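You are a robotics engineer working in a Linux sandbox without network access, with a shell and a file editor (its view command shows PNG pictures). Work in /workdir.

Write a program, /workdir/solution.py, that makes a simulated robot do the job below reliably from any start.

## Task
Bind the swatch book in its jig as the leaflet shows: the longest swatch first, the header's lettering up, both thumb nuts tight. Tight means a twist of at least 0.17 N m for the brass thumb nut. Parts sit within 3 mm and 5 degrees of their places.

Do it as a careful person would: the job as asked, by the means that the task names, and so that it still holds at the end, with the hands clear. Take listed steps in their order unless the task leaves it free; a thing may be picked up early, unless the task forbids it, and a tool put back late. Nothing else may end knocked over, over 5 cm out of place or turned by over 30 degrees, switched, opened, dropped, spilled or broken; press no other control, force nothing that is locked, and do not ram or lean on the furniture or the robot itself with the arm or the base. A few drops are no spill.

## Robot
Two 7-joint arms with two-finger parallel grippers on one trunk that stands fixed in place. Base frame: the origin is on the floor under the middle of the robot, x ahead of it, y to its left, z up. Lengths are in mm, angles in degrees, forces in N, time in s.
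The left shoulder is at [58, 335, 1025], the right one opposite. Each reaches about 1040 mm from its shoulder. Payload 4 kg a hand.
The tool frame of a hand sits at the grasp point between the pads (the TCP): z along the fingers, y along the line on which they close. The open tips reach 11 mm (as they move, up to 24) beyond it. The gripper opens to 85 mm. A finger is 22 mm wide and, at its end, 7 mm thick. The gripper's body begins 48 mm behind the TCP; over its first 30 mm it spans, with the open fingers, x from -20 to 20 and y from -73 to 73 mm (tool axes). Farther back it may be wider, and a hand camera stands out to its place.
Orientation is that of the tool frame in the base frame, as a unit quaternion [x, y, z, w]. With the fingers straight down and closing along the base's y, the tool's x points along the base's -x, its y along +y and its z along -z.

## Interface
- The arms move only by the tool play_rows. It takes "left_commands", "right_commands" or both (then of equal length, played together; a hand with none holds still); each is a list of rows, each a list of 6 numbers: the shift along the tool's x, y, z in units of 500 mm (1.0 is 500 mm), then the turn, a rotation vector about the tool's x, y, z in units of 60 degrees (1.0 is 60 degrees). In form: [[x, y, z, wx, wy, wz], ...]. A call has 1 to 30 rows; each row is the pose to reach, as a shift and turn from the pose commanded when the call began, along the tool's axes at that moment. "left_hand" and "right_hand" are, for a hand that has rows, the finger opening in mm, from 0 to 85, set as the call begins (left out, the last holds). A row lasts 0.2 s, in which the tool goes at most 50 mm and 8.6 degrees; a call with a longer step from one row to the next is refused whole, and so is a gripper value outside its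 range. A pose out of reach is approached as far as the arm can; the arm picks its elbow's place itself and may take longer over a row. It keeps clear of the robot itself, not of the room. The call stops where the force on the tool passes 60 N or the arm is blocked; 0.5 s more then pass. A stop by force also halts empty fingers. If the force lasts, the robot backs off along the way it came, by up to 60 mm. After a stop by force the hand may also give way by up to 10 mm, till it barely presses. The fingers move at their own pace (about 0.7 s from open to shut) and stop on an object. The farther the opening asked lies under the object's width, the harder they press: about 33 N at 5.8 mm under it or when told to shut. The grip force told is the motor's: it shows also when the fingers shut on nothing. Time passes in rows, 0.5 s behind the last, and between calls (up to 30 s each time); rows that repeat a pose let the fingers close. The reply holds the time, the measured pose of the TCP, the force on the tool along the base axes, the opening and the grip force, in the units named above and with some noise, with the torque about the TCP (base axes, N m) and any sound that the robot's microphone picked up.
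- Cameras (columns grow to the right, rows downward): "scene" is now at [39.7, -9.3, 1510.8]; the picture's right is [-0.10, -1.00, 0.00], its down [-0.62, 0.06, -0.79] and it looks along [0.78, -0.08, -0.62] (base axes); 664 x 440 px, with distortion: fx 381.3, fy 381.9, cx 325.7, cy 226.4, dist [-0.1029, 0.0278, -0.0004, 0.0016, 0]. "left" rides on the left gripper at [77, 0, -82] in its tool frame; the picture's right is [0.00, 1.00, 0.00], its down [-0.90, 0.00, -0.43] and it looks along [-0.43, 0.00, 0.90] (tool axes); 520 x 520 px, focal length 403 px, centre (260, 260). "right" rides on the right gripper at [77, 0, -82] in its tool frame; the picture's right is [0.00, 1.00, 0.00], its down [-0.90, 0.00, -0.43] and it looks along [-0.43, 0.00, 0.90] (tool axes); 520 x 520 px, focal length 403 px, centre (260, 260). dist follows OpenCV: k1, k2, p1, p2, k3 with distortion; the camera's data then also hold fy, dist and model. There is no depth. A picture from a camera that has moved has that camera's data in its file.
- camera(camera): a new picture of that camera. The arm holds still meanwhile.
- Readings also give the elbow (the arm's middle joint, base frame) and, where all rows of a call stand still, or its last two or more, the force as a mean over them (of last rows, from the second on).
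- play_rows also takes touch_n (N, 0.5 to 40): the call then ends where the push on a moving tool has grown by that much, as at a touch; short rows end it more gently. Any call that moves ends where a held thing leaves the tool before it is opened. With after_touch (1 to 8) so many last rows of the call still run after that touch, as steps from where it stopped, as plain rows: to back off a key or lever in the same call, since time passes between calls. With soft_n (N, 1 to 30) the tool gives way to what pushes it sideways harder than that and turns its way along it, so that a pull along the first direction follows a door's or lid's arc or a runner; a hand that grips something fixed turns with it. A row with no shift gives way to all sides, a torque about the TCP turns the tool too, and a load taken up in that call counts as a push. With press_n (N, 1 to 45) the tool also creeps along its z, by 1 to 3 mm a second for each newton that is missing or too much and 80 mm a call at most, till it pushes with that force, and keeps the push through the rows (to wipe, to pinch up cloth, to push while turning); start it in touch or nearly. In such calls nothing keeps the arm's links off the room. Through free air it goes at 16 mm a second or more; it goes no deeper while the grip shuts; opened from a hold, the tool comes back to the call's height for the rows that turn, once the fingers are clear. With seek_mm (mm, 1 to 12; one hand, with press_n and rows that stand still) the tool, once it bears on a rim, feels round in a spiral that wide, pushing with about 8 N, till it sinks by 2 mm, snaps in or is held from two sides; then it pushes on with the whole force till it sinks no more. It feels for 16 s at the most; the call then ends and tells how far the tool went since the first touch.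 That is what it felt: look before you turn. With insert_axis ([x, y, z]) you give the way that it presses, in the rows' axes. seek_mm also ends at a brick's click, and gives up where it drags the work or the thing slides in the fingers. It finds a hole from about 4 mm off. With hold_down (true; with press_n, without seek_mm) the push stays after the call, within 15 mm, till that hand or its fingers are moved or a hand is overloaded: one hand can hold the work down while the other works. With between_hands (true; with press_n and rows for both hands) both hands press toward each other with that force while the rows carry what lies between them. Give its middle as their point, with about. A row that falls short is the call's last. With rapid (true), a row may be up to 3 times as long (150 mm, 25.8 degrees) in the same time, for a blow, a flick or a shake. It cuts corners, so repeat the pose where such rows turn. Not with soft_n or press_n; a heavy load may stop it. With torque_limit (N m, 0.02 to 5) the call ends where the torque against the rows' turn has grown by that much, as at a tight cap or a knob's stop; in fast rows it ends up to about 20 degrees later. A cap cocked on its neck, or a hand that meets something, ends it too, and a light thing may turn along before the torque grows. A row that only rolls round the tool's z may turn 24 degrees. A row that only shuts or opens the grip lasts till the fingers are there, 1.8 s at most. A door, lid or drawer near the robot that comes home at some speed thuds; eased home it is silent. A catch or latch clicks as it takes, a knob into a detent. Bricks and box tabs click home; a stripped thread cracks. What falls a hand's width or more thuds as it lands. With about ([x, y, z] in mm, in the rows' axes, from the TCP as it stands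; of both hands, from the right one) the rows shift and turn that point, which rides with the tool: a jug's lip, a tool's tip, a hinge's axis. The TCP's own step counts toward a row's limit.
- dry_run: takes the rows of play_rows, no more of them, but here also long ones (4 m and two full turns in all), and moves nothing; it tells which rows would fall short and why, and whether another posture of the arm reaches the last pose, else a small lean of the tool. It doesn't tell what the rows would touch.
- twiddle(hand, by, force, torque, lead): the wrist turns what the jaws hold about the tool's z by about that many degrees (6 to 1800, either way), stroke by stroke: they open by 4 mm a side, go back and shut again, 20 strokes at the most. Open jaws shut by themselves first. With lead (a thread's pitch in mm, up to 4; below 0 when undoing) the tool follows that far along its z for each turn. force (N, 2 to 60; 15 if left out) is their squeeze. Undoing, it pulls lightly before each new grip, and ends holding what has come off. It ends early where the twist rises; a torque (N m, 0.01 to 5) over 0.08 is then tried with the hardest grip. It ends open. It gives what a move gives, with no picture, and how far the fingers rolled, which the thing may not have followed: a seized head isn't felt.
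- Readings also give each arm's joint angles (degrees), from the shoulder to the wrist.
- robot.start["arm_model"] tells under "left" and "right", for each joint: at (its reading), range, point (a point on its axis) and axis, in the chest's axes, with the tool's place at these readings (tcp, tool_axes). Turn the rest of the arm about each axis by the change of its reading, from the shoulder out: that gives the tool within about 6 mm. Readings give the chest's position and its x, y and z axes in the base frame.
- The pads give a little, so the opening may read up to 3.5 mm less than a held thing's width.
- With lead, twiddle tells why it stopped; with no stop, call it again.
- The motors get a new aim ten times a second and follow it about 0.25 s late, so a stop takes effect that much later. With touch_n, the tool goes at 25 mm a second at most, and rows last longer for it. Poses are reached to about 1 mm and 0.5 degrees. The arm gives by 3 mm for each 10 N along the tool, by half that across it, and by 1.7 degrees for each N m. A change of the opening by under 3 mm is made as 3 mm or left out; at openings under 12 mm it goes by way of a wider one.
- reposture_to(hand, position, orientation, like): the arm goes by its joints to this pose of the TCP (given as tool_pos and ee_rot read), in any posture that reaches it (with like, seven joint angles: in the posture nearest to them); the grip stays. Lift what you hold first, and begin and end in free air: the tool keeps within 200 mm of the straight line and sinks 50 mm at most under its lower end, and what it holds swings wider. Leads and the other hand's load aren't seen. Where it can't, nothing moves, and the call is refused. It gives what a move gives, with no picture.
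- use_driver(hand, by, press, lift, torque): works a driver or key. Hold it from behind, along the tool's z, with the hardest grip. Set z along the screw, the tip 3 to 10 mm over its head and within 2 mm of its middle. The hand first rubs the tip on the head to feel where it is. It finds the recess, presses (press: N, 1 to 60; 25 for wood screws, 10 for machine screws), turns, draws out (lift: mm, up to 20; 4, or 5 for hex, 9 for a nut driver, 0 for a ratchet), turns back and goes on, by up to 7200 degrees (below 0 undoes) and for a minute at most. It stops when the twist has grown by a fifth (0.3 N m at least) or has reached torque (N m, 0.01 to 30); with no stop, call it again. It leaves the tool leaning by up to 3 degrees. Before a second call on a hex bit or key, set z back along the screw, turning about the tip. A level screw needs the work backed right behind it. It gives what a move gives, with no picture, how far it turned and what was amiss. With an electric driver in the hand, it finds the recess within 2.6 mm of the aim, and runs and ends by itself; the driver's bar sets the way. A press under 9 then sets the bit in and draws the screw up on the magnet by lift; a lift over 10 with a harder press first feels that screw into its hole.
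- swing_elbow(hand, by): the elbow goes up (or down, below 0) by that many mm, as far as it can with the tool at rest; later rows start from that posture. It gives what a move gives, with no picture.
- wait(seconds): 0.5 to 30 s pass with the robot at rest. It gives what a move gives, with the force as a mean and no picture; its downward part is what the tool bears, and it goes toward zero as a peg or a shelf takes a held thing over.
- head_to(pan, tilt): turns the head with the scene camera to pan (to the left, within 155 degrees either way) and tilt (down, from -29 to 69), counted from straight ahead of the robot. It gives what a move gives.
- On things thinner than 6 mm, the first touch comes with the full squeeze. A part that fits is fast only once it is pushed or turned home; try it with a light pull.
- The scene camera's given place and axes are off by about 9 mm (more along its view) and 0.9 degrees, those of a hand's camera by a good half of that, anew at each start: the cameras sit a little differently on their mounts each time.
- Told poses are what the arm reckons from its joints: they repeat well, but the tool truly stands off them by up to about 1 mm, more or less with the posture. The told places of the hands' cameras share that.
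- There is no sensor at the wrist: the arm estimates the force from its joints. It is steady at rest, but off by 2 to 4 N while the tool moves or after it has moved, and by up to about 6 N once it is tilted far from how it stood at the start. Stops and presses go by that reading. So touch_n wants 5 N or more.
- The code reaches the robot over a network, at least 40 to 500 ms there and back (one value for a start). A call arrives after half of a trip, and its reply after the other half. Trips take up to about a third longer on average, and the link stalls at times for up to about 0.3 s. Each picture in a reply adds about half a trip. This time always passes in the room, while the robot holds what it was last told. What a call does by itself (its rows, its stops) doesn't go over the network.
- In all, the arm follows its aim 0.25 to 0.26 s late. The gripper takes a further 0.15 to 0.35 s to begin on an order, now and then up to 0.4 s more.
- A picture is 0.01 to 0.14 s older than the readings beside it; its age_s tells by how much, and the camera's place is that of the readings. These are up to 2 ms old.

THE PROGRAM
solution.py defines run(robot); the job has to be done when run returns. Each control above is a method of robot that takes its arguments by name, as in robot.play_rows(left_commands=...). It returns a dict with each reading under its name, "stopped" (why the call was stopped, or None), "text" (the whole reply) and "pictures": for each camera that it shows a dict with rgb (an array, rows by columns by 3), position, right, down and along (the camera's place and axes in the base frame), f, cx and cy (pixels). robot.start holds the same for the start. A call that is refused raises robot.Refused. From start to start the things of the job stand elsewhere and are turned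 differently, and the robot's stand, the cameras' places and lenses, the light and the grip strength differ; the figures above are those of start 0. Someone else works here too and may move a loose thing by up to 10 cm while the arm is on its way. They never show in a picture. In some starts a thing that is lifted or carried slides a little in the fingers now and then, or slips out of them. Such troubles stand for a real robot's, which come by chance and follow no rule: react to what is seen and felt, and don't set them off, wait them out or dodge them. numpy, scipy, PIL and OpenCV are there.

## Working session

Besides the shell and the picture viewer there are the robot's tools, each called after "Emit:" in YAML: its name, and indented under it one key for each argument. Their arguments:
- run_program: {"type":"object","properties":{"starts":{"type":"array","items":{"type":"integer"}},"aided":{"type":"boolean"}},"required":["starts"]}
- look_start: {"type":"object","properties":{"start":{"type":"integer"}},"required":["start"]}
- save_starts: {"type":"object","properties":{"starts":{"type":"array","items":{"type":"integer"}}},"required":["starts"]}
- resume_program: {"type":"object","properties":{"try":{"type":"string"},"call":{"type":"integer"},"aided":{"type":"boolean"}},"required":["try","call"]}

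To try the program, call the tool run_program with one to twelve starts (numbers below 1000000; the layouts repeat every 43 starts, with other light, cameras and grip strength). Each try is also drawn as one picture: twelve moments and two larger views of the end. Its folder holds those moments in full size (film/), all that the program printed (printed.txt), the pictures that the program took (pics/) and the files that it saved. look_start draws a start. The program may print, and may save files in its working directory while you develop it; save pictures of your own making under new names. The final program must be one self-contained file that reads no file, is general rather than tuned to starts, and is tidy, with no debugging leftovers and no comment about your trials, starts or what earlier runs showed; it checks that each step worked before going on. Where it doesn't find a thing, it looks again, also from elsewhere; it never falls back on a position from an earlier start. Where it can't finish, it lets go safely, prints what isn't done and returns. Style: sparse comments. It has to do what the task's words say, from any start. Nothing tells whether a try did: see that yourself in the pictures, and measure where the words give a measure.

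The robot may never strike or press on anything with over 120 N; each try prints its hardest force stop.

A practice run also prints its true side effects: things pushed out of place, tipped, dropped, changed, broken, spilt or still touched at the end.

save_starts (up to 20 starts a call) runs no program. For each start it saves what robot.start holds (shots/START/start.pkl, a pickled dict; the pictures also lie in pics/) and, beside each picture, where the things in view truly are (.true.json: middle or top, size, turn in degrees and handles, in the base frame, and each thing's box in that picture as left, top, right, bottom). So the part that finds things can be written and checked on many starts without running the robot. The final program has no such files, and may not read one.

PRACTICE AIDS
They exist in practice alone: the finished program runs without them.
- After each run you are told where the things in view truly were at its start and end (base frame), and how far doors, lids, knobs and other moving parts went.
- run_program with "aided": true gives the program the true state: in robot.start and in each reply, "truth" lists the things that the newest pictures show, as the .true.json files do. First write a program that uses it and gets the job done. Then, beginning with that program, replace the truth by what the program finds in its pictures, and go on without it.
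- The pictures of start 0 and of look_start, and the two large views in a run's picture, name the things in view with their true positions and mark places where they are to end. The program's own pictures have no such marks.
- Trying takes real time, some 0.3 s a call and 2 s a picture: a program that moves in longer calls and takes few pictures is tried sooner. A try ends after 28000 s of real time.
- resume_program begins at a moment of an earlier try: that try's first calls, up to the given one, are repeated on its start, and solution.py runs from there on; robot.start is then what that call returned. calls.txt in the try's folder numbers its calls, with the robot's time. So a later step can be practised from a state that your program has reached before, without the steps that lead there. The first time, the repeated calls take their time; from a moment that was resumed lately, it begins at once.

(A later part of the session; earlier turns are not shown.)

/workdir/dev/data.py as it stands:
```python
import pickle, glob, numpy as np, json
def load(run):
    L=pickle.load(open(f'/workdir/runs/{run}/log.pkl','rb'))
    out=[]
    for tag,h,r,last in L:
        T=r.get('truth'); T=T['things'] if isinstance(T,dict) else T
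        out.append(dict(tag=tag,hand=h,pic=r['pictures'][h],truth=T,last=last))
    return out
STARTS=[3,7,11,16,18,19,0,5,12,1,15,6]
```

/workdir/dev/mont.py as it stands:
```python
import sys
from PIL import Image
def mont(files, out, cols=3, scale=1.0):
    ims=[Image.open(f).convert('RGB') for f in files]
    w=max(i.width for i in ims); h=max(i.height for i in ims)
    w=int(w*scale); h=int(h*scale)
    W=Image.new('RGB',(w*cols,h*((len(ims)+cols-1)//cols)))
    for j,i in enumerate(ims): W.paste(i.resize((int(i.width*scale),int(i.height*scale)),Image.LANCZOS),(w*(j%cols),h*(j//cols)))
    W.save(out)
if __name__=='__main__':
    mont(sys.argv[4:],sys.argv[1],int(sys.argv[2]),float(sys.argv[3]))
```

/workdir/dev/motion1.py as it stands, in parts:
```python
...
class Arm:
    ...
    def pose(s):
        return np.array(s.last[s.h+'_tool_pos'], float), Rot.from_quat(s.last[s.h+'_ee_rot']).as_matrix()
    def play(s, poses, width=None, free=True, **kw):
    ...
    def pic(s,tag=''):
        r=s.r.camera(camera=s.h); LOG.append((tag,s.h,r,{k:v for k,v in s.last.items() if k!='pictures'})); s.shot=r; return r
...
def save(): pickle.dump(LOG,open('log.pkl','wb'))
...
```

Emit:
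run_program:
  starts: [2,6,9,12,13]
  aided: true

```text
start 2: the program ran to its end; ended at 354 s after 185 calls; force stops 0; side effects: none; picture: runs/009_start2/film.png
truly, at the start (base frame, mm): blue linen swatch middle [650.0, 145.0, 763.0], turned -180.0 degrees; cream linen swatch middle [650.0, -315.0, 763.0], turned -180.0 degrees; red linen swatch middle [650.0, 55.0, 763.0], turned -180.0 degrees; yellow linen swatch middle [650.0, -405.0, 763.0], turned -180.0 degrees; walnut header middle [570.0, -80.0, 764.0], turned -90.0 degrees; brass thumb nut middle [550.0, -153.0, 759.0], turned 86.0 degrees; brass thumb nut middle [536.0, 20.0, 759.0], turned -35.0 degrees; binding jig middle [650.0, -130.0, 750.0], turned -90.0 degrees; swatch book back middle [680.0, -130.0, 778.0], turned -90.0 degrees
truly, at the end (base frame, mm): blue linen swatch middle [650.0, 145.0, 763.0], turned 180.0 degrees; cream linen swatch middle [650.0, -315.0, 763.0], turned 180.0 degrees; red linen swatch middle [650.0, 55.0, 763.0], turned 180.0 degrees; yellow linen swatch middle [650.0, -405.0, 763.0], turned 180.0 degrees; walnut header middle [572.0, -77.0, 764.0], turned -90.0 degrees; brass thumb nut middle [681.0, -80.0, 800.0], turned 142.0 degrees; brass thumb nut middle [536.0, 20.0, 759.0], turned -35.0 degrees; swatch book back middle [680.0, -128.0, 778.0], turned -91.0 degrees; binding jig middle [650.0, -130.0, 750.0], turned -90.0 degrees; swatch book leaflet middle [964.0, -138.0, 873.0], turned -90.0 degrees; tape measure middle [913.0, 156.0, 773.0], turned -72.0 degrees; pliers middle [902.0, 266.0, 748.0], turned 4.0 degrees; staple box middle [898.0, -429.0, 754.0], turned -92.0 degrees

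start 6: the program crashed; ended at 333 s after 171 calls; force stops 0; side effects: sb nut is still touched; picture: runs/009_start6/film.png
truly, at the start (base frame, mm): blue linen swatch middle [650.0, 295.0, 763.0], turned -180.0 degrees; cream linen swatch middle [650.0, -165.0, 763.0], turned -180.0 degrees; red linen swatch middle [650.0, 205.0, 763.0], turned -180.0 degrees; yellow linen swatch middle [650.0, -255.0, 763.0], turned -180.0 degrees; walnut header middle [570.0, 70.0, 764.0], turned -90.0 degrees; brass thumb nut middle [524.0, -188.0, 759.0], turned -33.0 degrees; brass thumb nut middle [547.0, -235.0, 759.0], turned 32.0 degrees; binding jig middle [650.0, 20.0, 750.0], turned -90.0 degrees; swatch book back middle [680.0, 20.0, 778.0], turned -90.0 degrees
truly, at the end (base frame, mm): blue linen swatch middle [650.0, 295.0, 763.0], turned 180.0 degrees; cream linen swatch middle [650.0, -165.0, 763.0], turned 180.0 degrees; red linen swatch middle [650.0, 205.0, 763.0], turned 180.0 degrees; yellow linen swatch middle [650.0, -255.0, 763.0], turned 180.0 degrees; walnut header middle [570.0, 70.0, 764.0], turned -90.0 degrees; brass thumb nut middle [677.0, 69.0, 801.0], turned 38.0 degrees; brass thumb nut middle [547.0, -235.0, 759.0], turned 32.0 degrees; swatch book back middle [678.0, 21.0, 779.0], turned -90.0 degrees; binding jig middle [650.0, 20.0, 750.0], turned -90.0 degrees; swatch book leaflet middle [931.0, 23.0, 873.0], turned -93.0 degrees; tape measure middle [935.0, 300.0, 773.0], turned -103.0 degrees; pliers middle [910.0, 386.0, 748.0], turned 4.0 degrees; staple strip middle [904.0, -273.0, 749.0], turned -84.0 degrees; staple box middle [906.0, -299.0, 754.0], turned -86.0 degrees; staple strip middle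 [910.0, -299.0, 749.0], turned -87.0 degrees
Traceback (most recent call last):
  File "solution.py", line 59, in run
    with open('out.txt','w') as f, contextlib.redirect_stdout(f): work(robot)
                                                                  ~~~~^^^^^^^
  File "solution.py", line 101, in work
    A.play(arc(az+20,az-20,z+(1 if th<20 else 0),z+(1 if th<20 else 0),3),free=False); m0,e0=mom(); A.grip(36,1); m1,e1=mom(); print('hard',th,g,'dM',(m0-m1).round(2),'de',(e0-e1).round(2),yaw())
    ~~~~~~^^^^^^^^^^^^^^^^^^^^^^^^^^^^^^^^^^^^^^^^^^^^^^^^^^^^^^^^^^^^^^^^^^^^^^^^^^^
  File "solution.py", line 26, in play
    s.last=s.r.play_rows(**k,**kw)
           ~~~~~~~~~~~~~^^^^^^^^^^
Refused: row 1 steps farther than a row can; nothing moved

start 9: the program ran to its end; ended at 409 s after 185 calls; force stops 0; side effects: none; picture: runs/009_start9/film.png
truly, at the start (base frame, mm): blue linen swatch middle [650.0, 195.0, 763.0], turned 180.0 degrees; cream linen swatch middle [650.0, -265.0, 763.0], turned 180.0 degrees; red linen swatch middle [650.0, 105.0, 763.0], turned 180.0 degrees; yellow linen swatch middle [650.0, -355.0, 763.0], turned 180.0 degrees; walnut header middle [570.0, -30.0, 764.0], turned -90.0 degrees; brass thumb nut middle [501.0, -26.0, 759.0], turned -27.0 degrees; brass thumb nut middle [596.0, -207.0, 759.0], turned -80.0 degrees; binding jig middle [650.0, -80.0, 750.0], turned -90.0 degrees; swatch book back middle [680.0, -80.0, 778.0], turned -90.0 degrees
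truly, at the end (base frame, mm): blue linen swatch middle [650.0, 195.0, 763.0], turned 180.0 degrees; cream linen swatch middle [650.0, -261.0, 763.0], turned 180.0 degrees; red linen swatch middle [650.0, 105.0, 763.0], turned 180.0 degrees; yellow linen swatch middle [650.0, -355.0, 763.0], turned 180.0 degrees; walnut header middle [570.0, -30.0, 764.0], turned -90.0 degrees; brass thumb nut middle [501.0, -26.0, 759.0], turned -27.0 degrees; brass thumb nut middle [680.0, -31.0, 800.0], turned -14.0 degrees; swatch book back middle [680.0, -79.0, 778.0], turned -91.0 degrees; binding jig middle [650.0, -80.0, 750.0], turned -90.0 degrees; swatch book leaflet middle [966.0, -90.0, 873.0], turned -87.0 degrees; tape measure middle [948.0, 186.0, 773.0], turned -72.0 degrees; pliers middle [883.0, 304.0, 748.0], turned 2.0 degrees

start 12: the program ran to its end; ended at 385 s after 187 calls; force stops 0; side effects: none; picture: runs/009_start12/film.png
truly, at the start (base frame, mm): blue linen swatch middle [650.0, 95.0, 763.0], turned -180.0 degrees; cream linen swatch middle [650.0, -365.0, 763.0], turned -180.0 degrees; red linen swatch middle [650.0, 5.0, 763.0], turned -180.0 degrees; yellow linen swatch middle [650.0, -455.0, 763.0], turned -180.0 degrees; walnut header middle [570.0, -130.0, 764.0], turned -90.0 degrees; brass thumb nut middle [522.0, -206.0, 759.0], turned -172.0 degrees; brass thumb nut middle [522.0, -402.0, 759.0], turned -175.0 degrees; binding jig middle [650.0, -180.0, 750.0], turned -90.0 degrees; swatch book back middle [680.0, -180.0, 778.0], turned -90.0 degrees
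truly, at the end (base frame, mm): blue linen swatch middle [650.0, 95.0, 763.0], turned 180.0 degrees; cream linen swatch middle [650.0, -365.0, 763.0], turned 180.0 degrees; red linen swatch middle [650.0, 5.0, 763.0], turned 180.0 degrees; yellow linen swatch middle [650.0, -455.0, 763.0], turned 180.0 degrees; walnut header middle [570.0, -130.0, 764.0], turned -90.0 degrees; brass thumb nut middle [680.0, -133.0, 800.0], turned -117.0 degrees; brass thumb nut middle [522.0, -402.0, 759.0], turned -175.0 degrees; swatch book back middle [680.0, -181.0, 778.0], turned -91.0 degrees; binding jig middle [650.0, -180.0, 750.0], turned -90.0 degrees; swatch book leaflet middle [932.0, -206.0, 873.0], turned -92.0 degrees; loose thread middle [517.0, 524.0, 741.0]; tape measure middle [892.0, 79.0, 773.0], turned -108.0 degrees; pliers middle [947.0, 165.0, 748.0], turned -3.0 degrees

start 13: the program ran to its end; ended at 376 s after 187 calls; force stops 0; side effects: none; picture: runs/009_start13/film.png
truly, at the start (base frame, mm): blue linen swatch middle [650.0, 145.0, 763.0], turned 180.0 degrees; cream linen swatch middle [650.0, -315.0, 763.0], turned 180.0 degrees; red linen swatch middle [650.0, 55.0, 763.0], turned 180.0 degrees; yellow linen swatch middle [650.0, -405.0, 763.0], turned 180.0 degrees; walnut header middle [570.0, -80.0, 764.0], turned -90.0 degrees; brass thumb nut middle [519.0, -332.0, 759.0], turned 83.0 degrees; brass thumb nut middle [585.0, -184.0, 759.0], turned 150.0 degrees; binding jig middle [650.0, -130.0, 750.0], turned -90.0 degrees; swatch book back middle [680.0, -130.0, 778.0], turned -90.0 degrees
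truly, at the end (base frame, mm): blue linen swatch middle [650.0, 145.0, 763.0], turned 180.0 degrees; cream linen swatch middle [650.0, -315.0, 763.0], turned 180.0 degrees; red linen swatch middle [650.0, 55.0, 763.0], turned 180.0 degrees; yellow linen swatch middle [650.0, -405.0, 763.0], turned 180.0 degrees; walnut header middle [570.0, -80.0, 764.0], turned -90.0 degrees; brass thumb nut middle [519.0, -332.0, 759.0], turned 83.0 degrees; brass thumb nut middle [681.0, -83.0, 800.0], turned -149.0 degrees; swatch book back middle [680.0, -131.0, 778.0], turned -91.0 degrees; binding jig middle [650.0, -130.0, 750.0], turned -90.0 degrees; swatch book leaflet middle [946.0, -120.0, 873.0], turned -90.0 degrees; tape measure middle [943.0, 148.0, 773.0], turned -92.0 degrees; pliers middle [946.0, 243.0, 748.0], turned 4.0 degrees; staple box middle [926.0, -435.0, 754.0], turned -85.0 degrees
```

```bash
cd /workdir; for s in 2 6 9 12 13; do echo == $s; grep -E "dM|twiddle|>" runs/009_start$s/out.txt | cut -c1-330 | tail -17; done
```

```text
== 2
17 dM [-0.31  0.01 -0.15] de [-0.09 -0.07 -0.06] (800.0, 55.0)
18 dM [-0.02 -0.09 -0.05] de [-0.02 -0.04 -0.05] (800.0, -54.0)
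19 dM [-0.2  -0.03  0.01] de [-0.34 -0.36 -0.15] (800.0, 236.0)
20 dM [-0.15  0.03 -0.09] de [-0.13  0.01 -0.01] (800.0, 234.0)
21 dM [-0.28 -0.23  0.04] de [-0.35  0.02  0.12] (800.0, 234.0)
22 dM [-0.08 -0.08 -0.07] de [-0.07  0.05 -0.  ] (800.0, 234.0)
hard 25 42.6 dM [-0.06  0.    0.22] de [-0.02 -0.15  0.23] (800.0, 234.0)
hard 25 42.4 dM [-0.05 -0.11  0.12] de [-0.16  0.02  0.02] (800.0, 234.0)
hard 10 43.1 dM [ 0.   -0.09  0.22] de [-0.04 -0.22  0.21] (800.0, 233.0)
hard 10 42.5 dM [-0.13 -0.11  0.04] de [-0.17 -0.34  0.42] (800.0, 233.0)
hard 0 42.3 dM [-0.09  0.06  0.09] de [-0.23  0.11  0.09] (800.0, 234.0)
hard 0 42.7 dM [-0.01 -0.01  0.19] de [ 0.   -0.11  0.03] (800.0, 234.0)
twiddle 0.12 ['fingers rolled: 1.0', 'strokes: 2', 'stopped: the twist at the wrist rose to the torque asked for'] (800.0, 234.0)
twiddle 0.17 ['fingers rolled: 2.0', 'strokes: 2', 'stopped: the twist at the wrist rose to the torque asked for'] (800.0, 234.0)
twiddle 0.25 ['fingers rolled: 2.0', 'strokes: 2', 'stopped: the twist at the wrist rose to the torque asked for'] (800.0, 233.0)
twiddle 0.35 ['fingers rolled: 27.0', 'strokes: 2', 'stopped: the twist at the wrist rose to the torque asked for'] (800.0, 234.0)
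twiddle 0.6 ['fingers rolled: 60.0', 'strokes: 1'] (800.0, 233.0)
== 6
   > ["stopped in row 8 (right hand): the force on the tool changed by as much as was asked; the commanded pose now lies on the row's line, as far along as the tool got"]
15 dM [-0.15  0.05 -0.14] de [ 0.05 -0.05 -0.08] (801.0, 168.0)
16 dM [ 0.27 -0.39  0.1 ] de [-0.03 -0.4  -0.04] (801.0, 57.0)
17 dM [ 0.18 -0.22 -0.05] de [ 0.04 -0.21  0.1 ] (800.0, -53.0)
18 dM [-0.04  0.01 -0.01] de [ 0.01  0.02 -0.1 ] (800.0, 197.0)
19 dM [ 0.19 -0.03  0.28] de [-0.    0.02 -0.04] (800.0, 135.0)
20 dM [-0.03 -0.29  0.01] de [-0.09 -0.02  0.06] (800.0, 135.0)
21 dM [-0.14 -0.45 -0.02] de [0.04 0.01 0.02] (800.0, 135.0)
22 dM [-0.13 -0.02  0.06] de [-0.01 -0.29 -0.04] (800.0, 135.0)
hard 25 36.9 dM [-0.3  -0.08  0.09] de [-0.08 -0.13  0.13] (800.0, 127.0)
hard 25 37.0 dM [0.12 0.21 0.22] de [ 0.01 -0.05  0.5 ] (800.0, 128.0)
hard 10 36.8 dM [ 0.   -0.02  0.16] de [ 0.05 -0.07  0.42] (800.0, 128.0)
hard 10 36.4 dM [-0.2  -0.24  0.19] de [0.04 0.04 0.31] (800.0, 128.0)
   > ['right hand out of reach, approached as far as the arm can: row 1 (row 1: joint 4 at its end (1 is at the shoulder); short by 5.0 mm and 3.0 degrees)']
hard 0 36.5 dM [ 0.04 -0.02  0.08] de [-0.06 -0.38 20.03] (800.0, 128.0)
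== 9
17 dM [-0.15  0.13 -0.07] de [ 0.06  0.   -0.08] (800.0, 257.0)
18 dM [0.23 0.12 0.09] de [-0.1  -0.14 -0.34] (800.0, 146.0)
19 dM [0.04 0.08 0.02] de [-0.08  0.05  0.07] (800.0, 82.0)
20 dM [-0.19 -0.28 -0.02] de [-0.1  -0.06  0.02] (800.0, 80.0)
21 dM [-0.06 -0.04  0.06] de [-0.12 -0.05  0.13] (800.0, 77.0)
22 dM [-0.1   0.06  0.22] de [-0.37 -0.   -0.05] (800.0, 77.0)
hard 25 33.7 dM [-0.15 -0.11  0.13] de [-0.4   0.04  0.5 ] (800.0, 78.0)
hard 25 33.6 dM [-0.11  0.06  0.18] de [-0.17 -0.    0.02] (800.0, 77.0)
hard 10 33.9 dM [0.13 0.   0.17] de [-0.17  0.11  0.28] (800.0, 77.0)
hard 10 33.5 dM [ 0.16 -0.33  0.22] de [-0.14 -0.   -0.01] (800.0, 77.0)
hard 0 34.3 dM [-0.2   0.02  0.08] de [-0.06 -0.   -0.01] (800.0, 78.0)
hard 0 33.3 dM [-0.16  0.14  0.04] de [ 0.18 -0.11  0.34] (800.0, 78.0)
twiddle 0.12 ['fingers rolled: 1.0', 'strokes: 2', 'stopped: the twist at the wrist rose to the torque asked for'] (800.0, 80.0)
twiddle 0.17 ['fingers rolled: 2.0', 'strokes: 2', 'stopped: the twist at the wrist rose to the torque asked for'] (800.0, 77.0)
twiddle 0.25 ['fingers rolled: 2.0', 'strokes: 2', 'stopped: the twist at the wrist rose to the torque asked for'] (800.0, 77.0)
twiddle 0.35 ['fingers rolled: 48.0', 'strokes: 2', 'stopped: the twist at the wrist rose to the torque asked for'] (800.0, 78.0)
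twiddle 0.6 ['fingers rolled: 60.0', 'strokes: 1'] (800.0, 77.0)
== 12
17 dM [-0.04  0.02  0.06] de [0.07 0.05 0.04] (800.0, 157.0)
18 dM [-0.01 -0.06  0.  ] de [-0.01  0.02  0.09] (800.0, 46.0)
19 dM [0.25 0.04 0.06] de [-0.03  0.07 -0.05] (800.0, -20.0)
20 dM [ 0.   -0.14  0.13] de [-0.05  0.02  0.01] (800.0, -20.0)
21 dM [-0.01 -0.01  0.02] de [-0.09 -0.08  0.01] (800.0, -20.0)
22 dM [-0.03 -0.17  0.04] de [-0.05  0.03  0.02] (800.0, -20.0)
hard 25 25.9 dM [-0.04 -0.01  0.17] de [-0.2  -0.13  0.41] (800.0, -26.0)
hard 25 25.7 dM [ 0.03 -0.04  0.15] de [ 0.01 -0.15  0.52] (800.0, -26.0)
hard 10 25.9 dM [0.06 0.07 0.11] de [-0.25  0.24  0.1 ] (800.0, -26.0)
hard 10 25.3 dM [0.01 0.01 0.17] de [-0.02  0.07  0.06] (800.0, -26.0)
hard 0 26.2 dM [-0.06 -0.13  0.24] de [0.   0.06 0.36] (800.0, -26.0)
hard 0 25.1 dM [-0.02  0.1   0.24] de [ 0.06 -0.    0.41] (800.0, -26.0)
twiddle 0.12 ['fingers rolled: 1.0', 'strokes: 2', 'stopped: the twist at the wrist rose to the torque asked for'] (800.0, -22.0)
twiddle 0.17 ['fingers rolled: 2.0', 'strokes: 2', 'stopped: the twist at the wrist rose to the torque asked for'] (800.0, -25.0)
twiddle 0.25 ['fingers rolled: 11.0', 'strokes: 2', 'stopped: the twist at the wrist rose to the torque asked for'] (800.0, -26.0)
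twiddle 0.35 ['fingers rolled: 60.0', 'strokes: 1'] (800.0, -26.0)
twiddle 0.6 ['fingers rolled: 60.0', 'strokes: 1'] (800.0, -26.0)
== 13
17 dM [ 0.02  0.04 -0.02] de [-0.01  0.03  0.01] (800.0, 129.0)
18 dM [ 0.02  0.01 -0.01] de [-0.05 -0.14 -0.05] (800.0, 21.0)
19 dM [-0.25 -0.04 -0.02] de [-0.02  0.11  0.13] (800.0, -50.0)
20 dM [ 0.02 -0.01  0.  ] de [ 0.03 -0.11 -0.09] (800.0, -51.0)
21 dM [-0.01  0.05 -0.03] de [0.1  0.07 0.1 ] (800.0, -51.0)
22 dM [ 0.08  0.21 -0.05] de [ 0.    0.03 -0.04] (800.0, -51.0)
hard 25 34.3 dM [-0.04 -0.03  0.07] de [-0.05 -0.09  0.1 ] (800.0, -58.0)
hard 25 34.1 dM [-0.14 -0.06  0.05] de [-0.05 -0.22  0.34] (800.0, -58.0)
hard 10 33.9 dM [-0.03 -0.01  0.06] de [ 0.03 -0.11  0.04] (800.0, -58.0)
hard 10 33.9 dM [0.07 0.03 0.05] de [0.03 0.01 0.04] (800.0, -58.0)
hard 0 33.7 dM [0.02 0.01 0.08] de [-0.11 -0.    0.03] (800.0, -58.0)
hard 0 33.8 dM [ 0.04 -0.01  0.09] de [-0.    0.11  0.03] (800.0, -58.0)
twiddle 0.12 ['fingers rolled: 2.0', 'strokes: 2', 'stopped: the twist at the wrist rose to the torque asked for'] (800.0, -58.0)
twiddle 0.17 ['fingers rolled: 2.0', 'strokes: 2', 'stopped: the twist at the wrist rose to the torque asked for'] (800.0, -58.0)
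twiddle 0.25 ['fingers rolled: 11.0', 'strokes: 2', 'stopped: the twist at the wrist rose to the torque asked for'] (800.0, -58.0)
twiddle 0.35 ['fingers rolled: 60.0', 'strokes: 1'] (800.0, -58.0)
twiddle 0.6 ['fingers rolled: 60.0', 'strokes: 1'] (800.0, -58.0)
```

```bash
cd /workdir; ls runs/006_start8/pics/*.png | tr '\n' ' '; python dev/mont.py /tmp/m.png 3 1.0 $(ls runs/006_start8/pics/*right.png | tail -n +2 | head -9)
```

```text
runs/006_start8/pics/000_left.png runs/006_start8/pics/000_right.png runs/006_start8/pics/000_scene.png runs/006_start8/pics/017_right.png runs/006_start8/pics/021_right.png runs/006_start8/pics/023_right.png runs/006_start8/pics/027_right.png runs/006_start8/pics/029_right.png runs/006_start8/pics/032_right.png runs/006_start8/pics/034_right.png runs/006_start8/pics/036_right.png runs/006_start8/pics/039_right.png runs/006_start8/pics/042_right.png runs/006_start8/pics/044_right.png runs/006_start8/pics/048_right.png runs/006_start8/pics/050_right.png runs/006_start8/pics/053_right.png runs/006_start8/pics/055_right.png runs/006_start8/pics/057_right.png runs/006_start8/pics/059_right.png runs/006_start8/pics/063_right.png runs/006_start8/pics/065_right.png runs/006_start8/pics/068_right.png runs/006_start8/pics/070_right.png runs/006_start8/pics/073_right.png runs/006_start8/pics/075_right.png runs/006_start8/pics/077_right.png 
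```

View /tmp/m.png

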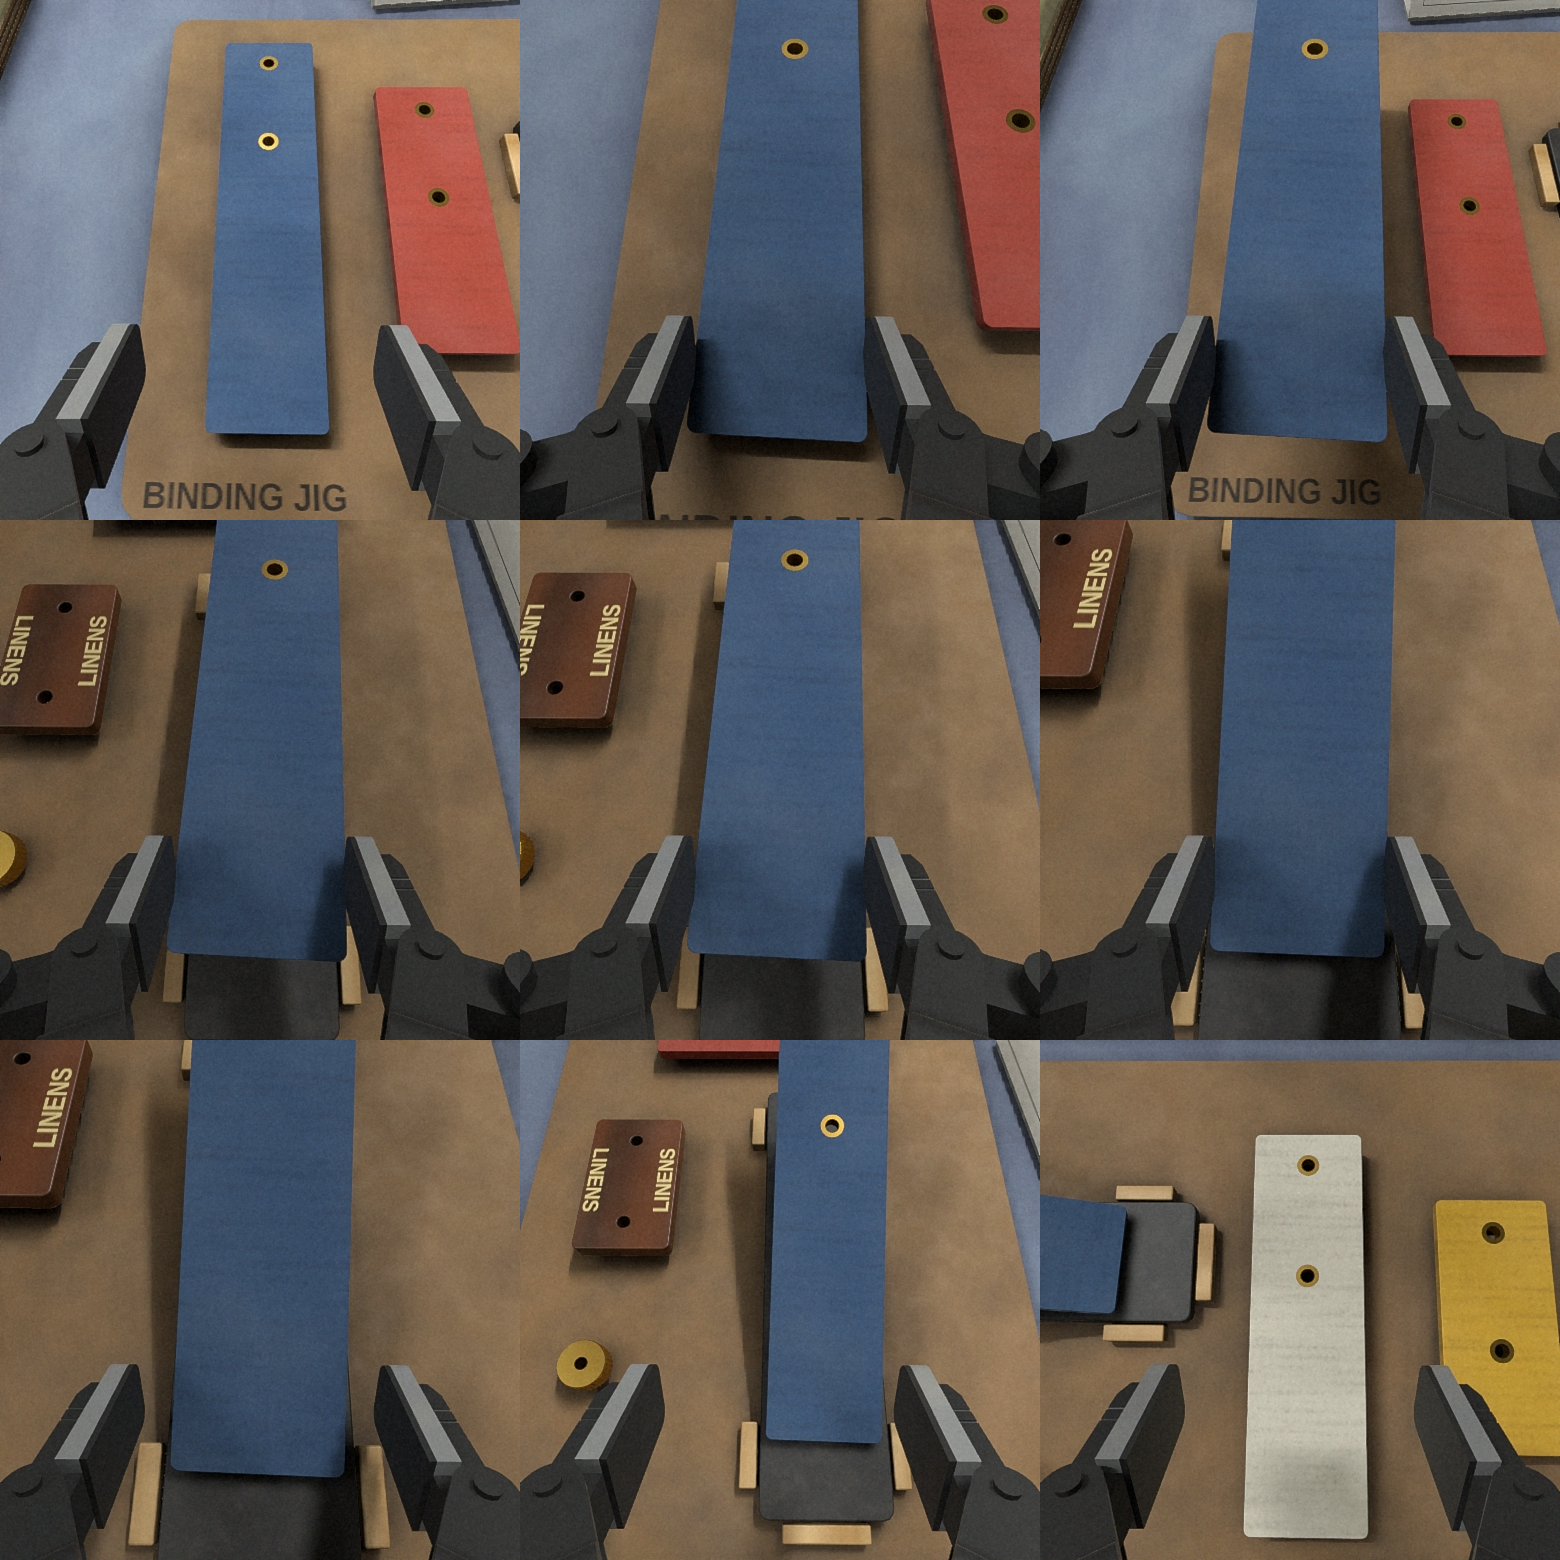

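```bash
cd /workdir; python - <<'E'
import sys; sys.path.insert(0,'dev')
from data import *
from PIL import Image
import cv2
D=load('007_start3'); E=load('007_start7')
def crop(d,x0,y0,w,h,k):
    im=d['pic']['rgb'][y0:y0+h,x0:x0+w].astype(np.float32)/255
    im=(im**0.6*255).astype(np.uint8)
    return cv2.resize(im,None,fx=k,fy=k,interpolation=cv2.INTER_CUBIC)
a=np.hstack([crop(D[8],0,320,160,200,4),crop(D[4],60,300,160,200,4),crop(E[5],130,300,160,200,4)])
Image.fromarray(a).save('/tmp/m.png')
for d in (D[8],D[4],E[5]): print(d['last']['left_width'])
E
```

```text
85.1
50.5
20.4
```

View /tmp/m.png

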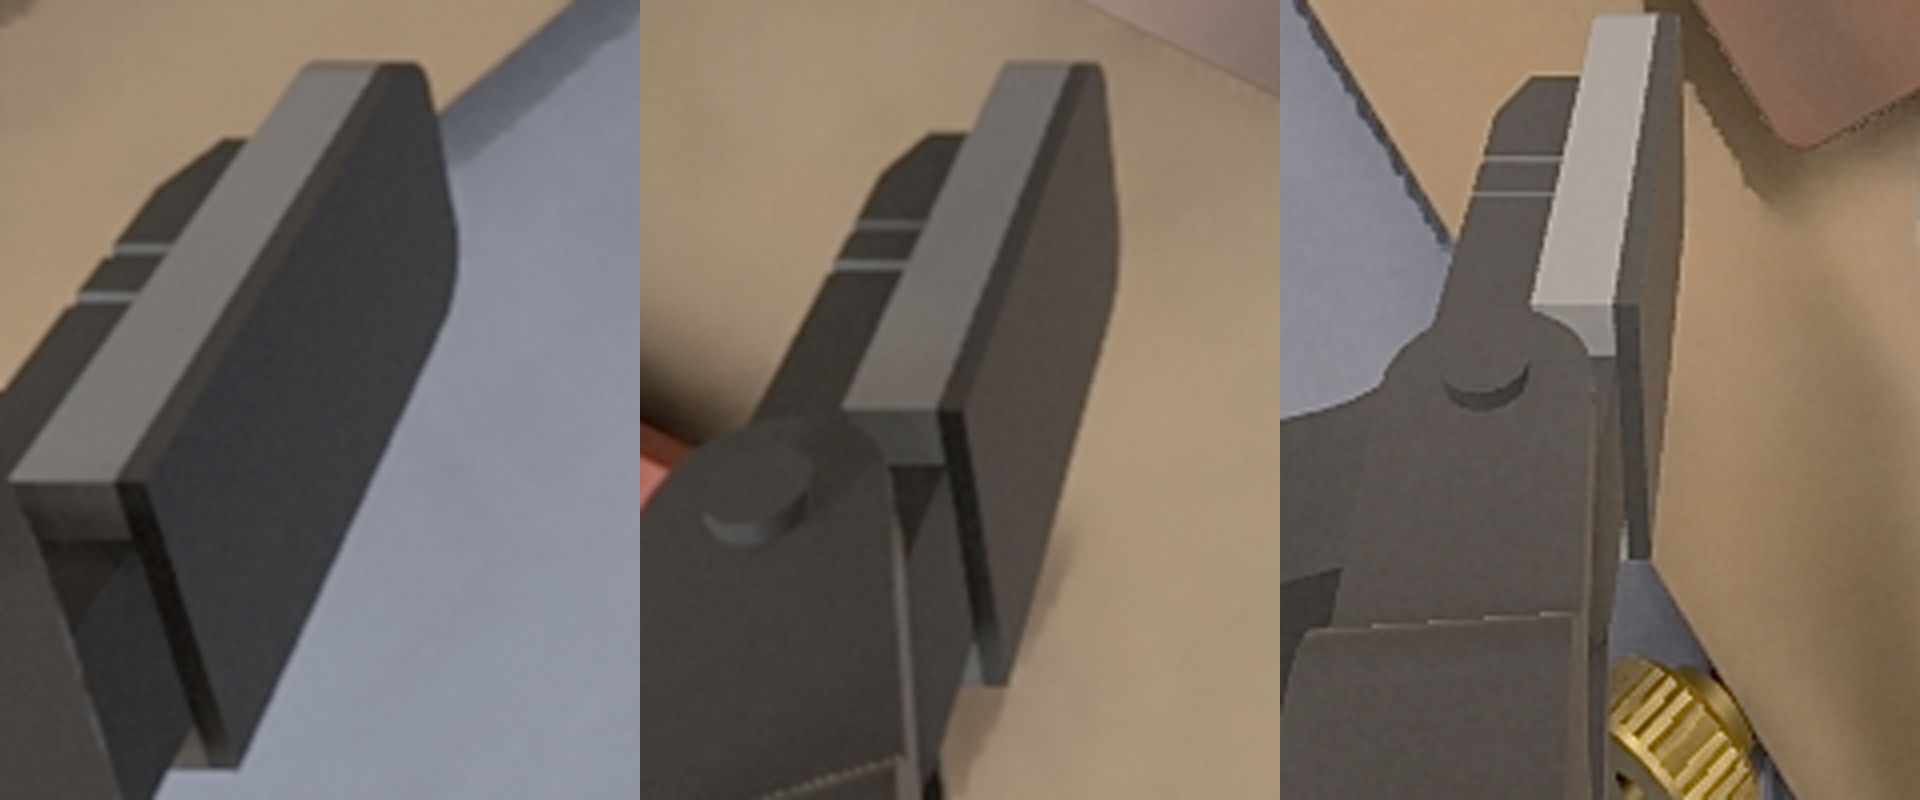

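```bash
mkdir -p /workdir/src; cd /workdir; cat > src/a_geom.py <<'E'
"""Binds the swatch book: four swatches by length, the header, then two thumb nuts."""
import itertools

import cv2
import numpy as np
from scipy.spatial.transform import Rotation as Rot

# The parts, in mm. A plate's frame lies on its top face midway between the holes, x toward the bound end.
HOLE_GAP, END_GAP, PLATE_WIDTH = 57.0, 17.0, 54.0
UP = np.array([0.0, 0.0, 1.0])


class Trouble(Exception):
    pass


# ---------------------------------------------------------------- geometry

def frame(p=(0, 0, 0), R=np.eye(3)):
    T = np.eye(4)
    T[:3, :3], T[:3, 3] = R, p
    return T


def level(p, yaw=0.0):
    return frame(p, Rot.from_euler('z', yaw, degrees=True).as_matrix())


def nudge(d):
    return frame(d[:3], Rot.from_rotvec(d[3:], degrees=True).as_matrix())


def apply(T, P):
    return np.asarray(P, float) @ T[:3, :3].T + T[:3, 3]


def inv(T):
    return np.linalg.inv(T)


def unit(v):
    return v / np.maximum(np.linalg.norm(v, axis=-1, keepdims=True), 1e-9)


def bearing(v):
    return np.degrees(np.arctan2(v[1], v[0]))


def toward(yaw):
    return np.array([np.cos(np.radians(yaw)), np.sin(np.radians(yaw)), 0.0])


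def wrap(a):
    return (a + 180) % 360 - 180


def tilt(T):
    return np.degrees(np.arccos(np.clip(T[2, 2], -1, 1)))


def gap(a, b):
    return float(np.linalg.norm(np.subtract(a[:2], b[:2])))

E
cat > src/b_vision.py <<'E'

# ---------------------------------------------------------------- vision

def segment(a, b, pitch=3.0):
    """Edge samples, as rows of point and tangent."""
    a, b = np.array(a, float), np.array(b, float)
    n = max(2, int(np.linalg.norm(b - a) / pitch))
    P = a + (b - a) * ((np.arange(n) + 0.5) / n)[:, None]
    return np.hstack([P, np.tile(unit(b - a), (n, 1))])


def circle(centre, r, n, eye=None, side=0):
    """A circle about z; side 1 or -1 keeps the half nearer to or farther from the eye."""
    a = np.arange(n) * 2 * np.pi / n
    out = np.stack([np.cos(a), np.sin(a), 0 * a], 1)
    E = np.hstack([centre + r * out, np.cross(UP, out)])
    return E[side * np.sum((eye - E[:, :3]) * out, 1) > 0] if side else E


def flanks(centre, r, z0, z1, eye, pitch):
    """The two outlines of an upright cylinder."""
    d = (eye - centre) * [1, 1, 0]
    if np.linalg.norm(d) < 3 * r:
        return np.zeros((0, 6))
    side = r * unit(np.cross(UP, d))
    return np.vstack([segment(centre + s * side + z0 * UP, centre + s * side + z1 * UP, pitch) for s in (1, -1)])


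HOLES = np.array([[HOLE_GAP / 2, 0, 0], [-HOLE_GAP / 2, 0, 0]])


class Plate:
    def __init__(self, name, length, thick=6.0, width=PLATE_WIDTH, eyelets=True):
        self.name, self.length, self.thick, self.width, self.eyelets = name, length, thick, width, eyelets
        self.head = HOLE_GAP / 2 + END_GAP + (width - PLATE_WIDTH) * 5 / 8
        self.tail = self.head - length

    def rim(self):
        h, t, w, r = self.head, self.tail, self.width / 2, 5
        return [segment([h, r - w, 0], [h, w - r, 0], 1.5), segment([h - r, w, 0], [t + r, w, 0]),
                segment([t, w - r, 0], [t, r - w, 0], 1.5), segment([t + r, -w, 0], [h - r, -w, 0])]

    def outline(self, eye):
        """The top face's edges that no side face shows next to."""
        E = np.vstack(self.rim())
        return E[np.sum((eye - E[:, :3]) * np.cross(E[:, 3:], UP), 1) < 0.05 * eye[2]]

    def edges(self, eye):
        E = [self.outline(eye)]
        for c in HOLES:
            E.append(circle(c, 3.5, 20, eye, 1))
            if self.eyelets:
                E.append(circle(c, 5.7, 24))
        return np.vstack(E)


class View:
    def __init__(self, pic, mount=np.eye(4)):
        self.rgb = pic['rgb'].astype(np.float32)
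        self.tone = cv2.GaussianBlur(np.log(self.rgb + 25), (0, 0), 0.7)
        self.told = frame(pic['position'], np.array([pic['right'], pic['down'], pic['along']]).T)
        self.cam = self.told @ mount
        self.f = np.array([pic['f'], pic.get('fy', pic['f'])])
        self.c = np.array([pic['cx'], pic['cy']]) - 0.5
        self.dist = pic.get('dist')
        self.free = np.ones(self.rgb.shape[:2], np.uint8)
        self.free[:3], self.free[-3:], self.free[:, :3], self.free[:, -3:] = 0, 0, 0, 0

    def project(self, P, cam=None):
        cam = self.cam if cam is None else cam
        Q = (P - cam[:3, 3]) @ cam[:3, :3]
        q = Q[..., :2] / np.maximum(Q[..., 2:], 1e-3)
        if self.dist is not None:
            r2 = np.minimum(np.sum(q * q, -1, keepdims=True), 2)
            q = q * (1 + self.dist[0] * r2 + self.dist[1] * r2 * r2)
        return np.clip(q * self.f + self.c, -1e4, 1e4)

    def on_plane(self, uv, z):
        q = (np.asarray(uv, float) - self.c) / self.f
        ray = np.concatenate([q, np.ones_like(q[..., :1])], -1) @ self.cam[:3, :3].T
        return self.cam[:3, 3] + ray * (z - self.cam[2, 3]) / ray[..., 2:]

    def sample(self, img, uv):
        flat = uv.reshape(len(uv), -1, 2).astype(np.float32)
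        return cv2.remap(img, flat, None, cv2.INTER_LINEAR).reshape(uv.shape[:-1] + img.shape[2:])

    def sees(self, P):
        return self.sample(self.free, self.project(P)) > 0 if len(P) else np.zeros(0, bool)

    def seek(self, T, E, reach):
        """For each edge sample: its normal in the picture, and the offset and strength of the edge along it."""
        uv = self.project(apply(T, E[:, :3]))
        t = unit(self.project(apply(T, E[:, :3] + 0.1 * E[:, 3:])) - uv)
        n = t[:, ::-1] * [1, -1]
        s = np.arange(-reach - 1, reach + 1.1, 0.5)
        line = uv[:, None] + s[:, None] * n[:, None]
        prof = sum(self.sample(self.tone, line + k * t[:, None]) for k in (-1, 0, 1)) / 3
        g = np.linalg.norm(prof[:, 2:] - prof[:, :-2], axis=2)
        s = s[2:-2]
        peak = (g[:, 1:-1] >= g[:, :-2]) & (g[:, 1:-1] >= g[:, 2:])
        k = np.argmax(peak * np.sqrt(g[:, 1:-1]) * np.exp(-0.5 * (s / reach) ** 2), 1)
        i = np.arange(len(k))
        a, b, c = g[i, k], g[i, k + 1], g[i, k + 2]
        off = s[k] + 0.25 * np.clip((c - a) / np.maximum(2 * b - a - c, 1e-6), -1, 1)
        return uv, n, off, b * peak[i, k]

    def support(self, T, E, within=1.2):
        """The share of these edges that the picture bears out; nan where it hardly shows them."""
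        seen = self.sees(apply(T, E[:, :3]))
        if seen.sum() < max(4, 0.3 * len(E)):
            return np.nan
        _, _, off, strength = self.seek(T, E[seen], within + 1)
        return float(np.mean((abs(off) < within) & (strength > 0.04)))


def fit(views, edges, T, sigma, reaches=(8, 4, 2.5, 2), mount_sigma=None):
    """Moves the pose T till the model's edges lie on those in the pictures.

    With mount_sigma the error of the camera's mount is found too, and returned second."""
    sigma = np.r_[sigma, mount_sigma] if mount_sigma else np.array(sigma, float)
    x = np.zeros(len(sigma))

    def split(x):
        return T @ nudge(x[:6]), nudge(x[6:]) if mount_sigma else np.eye(4)

    for reach in reaches:
        now, shift = split(x)
        found = []
        for v in views:
            seen_from = v.cam @ inv(v.cam @ shift) @ now
            E = edges(apply(inv(seen_from), v.cam[:3, 3]))
            E = E[v.sees(apply(seen_from, E[:, :3]))]
            if len(E):
                uv, n, off, strength = v.seek(seen_from, E, reach)
                found.append((v, E[:, :3], n, np.sum(uv * n, 1) + off, np.clip(strength / 0.1, 0, 1) ** 2))
        if not found:
            break

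        def misfit(x):
            now, shift = split(x)
            return np.concatenate([np.sum(v.project(apply(now, P), v.cam @ shift) * n, 1) - d
                                   for v, P, n, d, _ in found])

        weight = np.concatenate([f[4] for f in found])
        r = misfit(x)
        J = np.stack([(misfit(x + 0.01 * e) - r) / 0.01 for e in np.eye(len(x))], 1)
        step = np.zeros(len(x))
        for width in (1.0, 0.6, 0.4, 0.3, 0.25, 0.25):
            w = weight / (1 + ((r + J @ step) / (width * reach)) ** 2) ** 2
            step = -np.linalg.solve(J.T * w @ J + np.diag(sigma ** -2.0), J.T * w @ r + x / sigma ** 2)
        x = x + step
    return split(x) if mount_sigma else split(x)[0]
E
cat > dev/lib.py <<'E'
import glob,sys
for _f in sorted(glob.glob('/workdir/src/*.py')): exec(compile(open(_f).read(),_f,'exec'))
from data import load,STARTS
from PIL import Image
def draw(v,items,k=2,box=None):
    im=cv2.resize((255*(v.rgb/255)**.7).astype(np.uint8),None,fx=k,fy=k,interpolation=cv2.INTER_CUBIC)
    for T,edges,col in items:
        E=edges(apply(inv(T),v.cam[:3,3])) if callable(edges) else edges
        for u in v.project(apply(T,E[:,:3])):
            cv2.circle(im,tuple(int(round(a)) for a in ((u+.5)*k-.5)*16),12,col,-1,cv2.LINE_AA,4)
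    if box is not None:
        c,h=box; c=np.clip(np.round(c).astype(int),h,520-h); im=im[(c[1]-h)*k:(c[1]+h)*k,(c[0]-h)*k:(c[0]+h)*k]
    return im
def sheet(ims,cols,out='/tmp/m.png'):
    h=max(i.shape[0] for i in ims); w=max(i.shape[1] for i in ims)
    W=np.zeros((h*((len(ims)+cols-1)//cols),w*cols,3),np.uint8)
    for j,i in enumerate(ims): W[h*(j//cols):h*(j//cols)+i.shape[0],w*(j%cols):w*(j%cols)+i.shape[1]]=i
    Image.fromarray(W).save(out)
def toolpose(d):
    h=d['hand']; return frame(d['last'][h+'_tool_pos'],Rot.from_quat(d['last'][h+'_ee_rot']).as_matrix())
def ext(w): return 11 + np.sqrt(57.5**2 - (37-(85-w)/2)**2) - 44
def tr(d,name): return [t for t in d['truth'] if t['name'].startswith(name)]
np.set_printoptions(precision=2,suppress=True,linewidth=200)
E
cat > dev/t1.py <<'E'
from lib import *
import pickle,time
out={}
ims=[]
for s in STARTS:
    D=load(f'007_start{s}')
    for h,name,P in (('left','walnut',Plate('h',91,9,eyelets=False)),('right','cream',Plate('c',190))):
        C=[d for d in D if d['tag']=='cal' and d['hand']==h]
        t=tr(C[0],name)[0]; c=np.array(t['centre'])
        T0=level([c[0],c[1],769],90) if h=='left' else level([c[0]+95-45.5,c[1],766],0)
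        V=[View(d['pic']) for d in C]
        t0=time.time()
        T,M=fit(V,P.edges,T0,[20,20,20,.3,.3,5],(24,16,10,6,4,3,3),[4,4,4,1,1,1])
        for v in V: v.cam=v.told@M
        e=inv(T0)@T
        print(s,h,e[:3,3],Rot.from_matrix(e[:3,:3]).as_rotvec(degrees=True),'mount',M[:3,3],Rot.from_matrix(M[:3,:3]).as_rotvec(degrees=True),np.array([v.support(T,P.edges(apply(inv(T),v.cam[:3,3]))) for v in V]),round(time.time()-t0,2))
        out[s,h]=M
        if s==3: ims+=[draw(v,[(T,P.edges,(0,255,0))],1) for v in V]
pickle.dump(out,open('/workdir/dev/mounts.pkl','wb')); sheet(ims,4)
E
cd dev; python t1.py
```

```text
3 left [-0.51 -0.47 -0.07] [ 0.25  0.32 -0.88] mount [-1.06  1.7  -0.87] [0.38 0.13 0.58] [0.92 0.93 0.84 0.96] 0.06
3 right [ 0.5  -0.09 -0.17] [-0.   -0.02 -0.47] mount [ 1.91  9.52 -1.7 ] [ 0.35 -0.34  0.29] [0.99 0.92 0.93 0.97] 0.09
7 left [ 0.83 -0.25 -0.89] [ 0.22  0.13 -0.41] mount [ -0.52   3.17 -10.05] [0.56 0.02 0.09] [1.   0.93 0.93 0.97] 0.06
7 right [0.43 0.41 0.92] [ 0.04  0.35 -0.29] mount [ 1.8   3.94 -1.7 ] [-0.25  0.4   0.17] [0.97 0.96 0.92 1.  ] 0.09
11 left [-0.65  1.37 -0.28] [0.24 0.06 0.3 ] mount [ 4.71  1.07 -0.55] [0.5 0.2 0. ] [0.94 0.92 0.93 0.96] 0.06
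11 right [-0.26 -2.21 -0.18] [-0.05  0.06 -1.22] mount [ 4.45 -0.97  4.13] [-0.37 -0.16  0.6 ] [0.9  0.94 0.95 0.95] 0.09
16 left [ 0.64 -0.13 -0.29] [ 0.18 -0.04  0.3 ] mount [ 2.01  1.27 -2.06] [ 0.02 -0.32 -0.23] [0.98 0.87 0.92 0.97] 0.09
16 right [ 0.57  0.3  -0.07] [ 0.13 -0.02  1.26] mount [-1.1   0.96  0.67] [-0.29  0.06 -1.1 ] [0.97 0.95 0.96 1.  ] 0.13
18 left [-1.14 -0.32 -0.22] [ 0.21  0.21 -1.07] mount [-2.33  3.03 -1.59] [-0.85  0.65  1.58] [0.85 0.87 0.85 0.96] 0.09
18 right [ 0.03 -0.53 -0.36] [ 0.02 -0.37 -0.55] mount [-2.   -4.25 -6.19] [ 0.04 -0.15  0.6 ] [0.88 0.85 0.89 0.91] 0.13
19 left [ 0.73 -0.85 -0.37] [ 0.21  0.17 -0.44] mount [ 1.88  4.94 -0.91] [ 0.05 -0.39  0.34] [0.89 0.89 0.83 1.  ] 0.07
19 right [0.22 0.79 0.38] [ 0.1  -0.21 -0.36] mount [-2.1  -5.07  5.45] [-0.22 -0.41  0.73] [0.97 0.96 0.93 1.  ] 0.1
0 left [-1.11  1.38  0.09] [0.14 0.05 0.01] mount [ 3.62  0.38 -8.33] [ 0.59 -1.31 -0.54] [1.   0.85 0.92 0.99] 0.07
0 right [-0.16 -0.97  0.01] [ 0.05  0.1  -1.43] mount [1.37 1.94 3.53] [-0.29 -0.87  1.04] [0.92 0.85 0.85 0.98] 0.1
5 left [ 0.93  0.08 -0.6 ] [ 0.07  0.1  -0.95] mount [-1.45 -0.1   2.27] [-0.34  0.38  0.17] [0.89 0.85 0.89 0.95] 0.07
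5 right [-0.41 -0.55 -0.16] [ 0.05 -0.2  -1.84] mount [0.32 2.09 9.75] [-0.19 -0.09  1.55] [0.85 0.78 0.79 0.88] 0.1
12 left [-0.89  0.21  0.35] [0.18 0.11 0.01] mount [  2.49   0.36 -13.25] [ 0.91  0.09 -0.02] [0.98 0.92 0.93 0.94] 0.07
12 right [ 0.29 -0.49  1.1 ] [ 0.1  -0.01 -0.89] mount [-4.    2.5   1.69] [0.44 0.   0.56] [0.85 0.8  0.85 0.93] 0.1
1 left [ 0.76  1.57 -0.57] [ 0.12  0.15 -0.93] mount [-5.92  2.34 -6.87] [0.18 0.8  0.71] [0.76 0.86 0.86 0.98] 0.07
1 right [-0.15 -0.03  0.32] [ 0.1   0.31 -0.33] mount [-0.24  2.44 -0.58] [-0.43 -0.49  0.12] [0.98 0.91 0.95 1.  ] 0.1
15 left [-0.7  -0.45 -0.43] [0.08 0.17 0.14] mount [-0.49 -2.07  3.  ] [ 0.4  -0.22  0.2 ] [0.98 0.93 0.87 0.97] 0.06
15 right [ 0.56 -1.02 -0.11] [-0.02 -0.04 -1.83] mount [ 1.73 -3.46  2.59] [-0.53 -0.18  1.13] [0.91 0.89 0.91 0.91] 0.09
6 left [ 0.56  1.6  -0.86] [ 0.38  0.36 -1.36] mount [-8.61  0.47  9.84] [ 0.59 -0.18  1.27] [0.98 0.98 0.88 0.97] 0.07
6 right [ 0.85 -0.72  1.84] [ 0.03 -0.26 -0.28] mount [ 2.65 -0.48  0.78] [ 0.42 -0.09  0.09] [0.98 0.96 0.92 1.  ] 0.1
```

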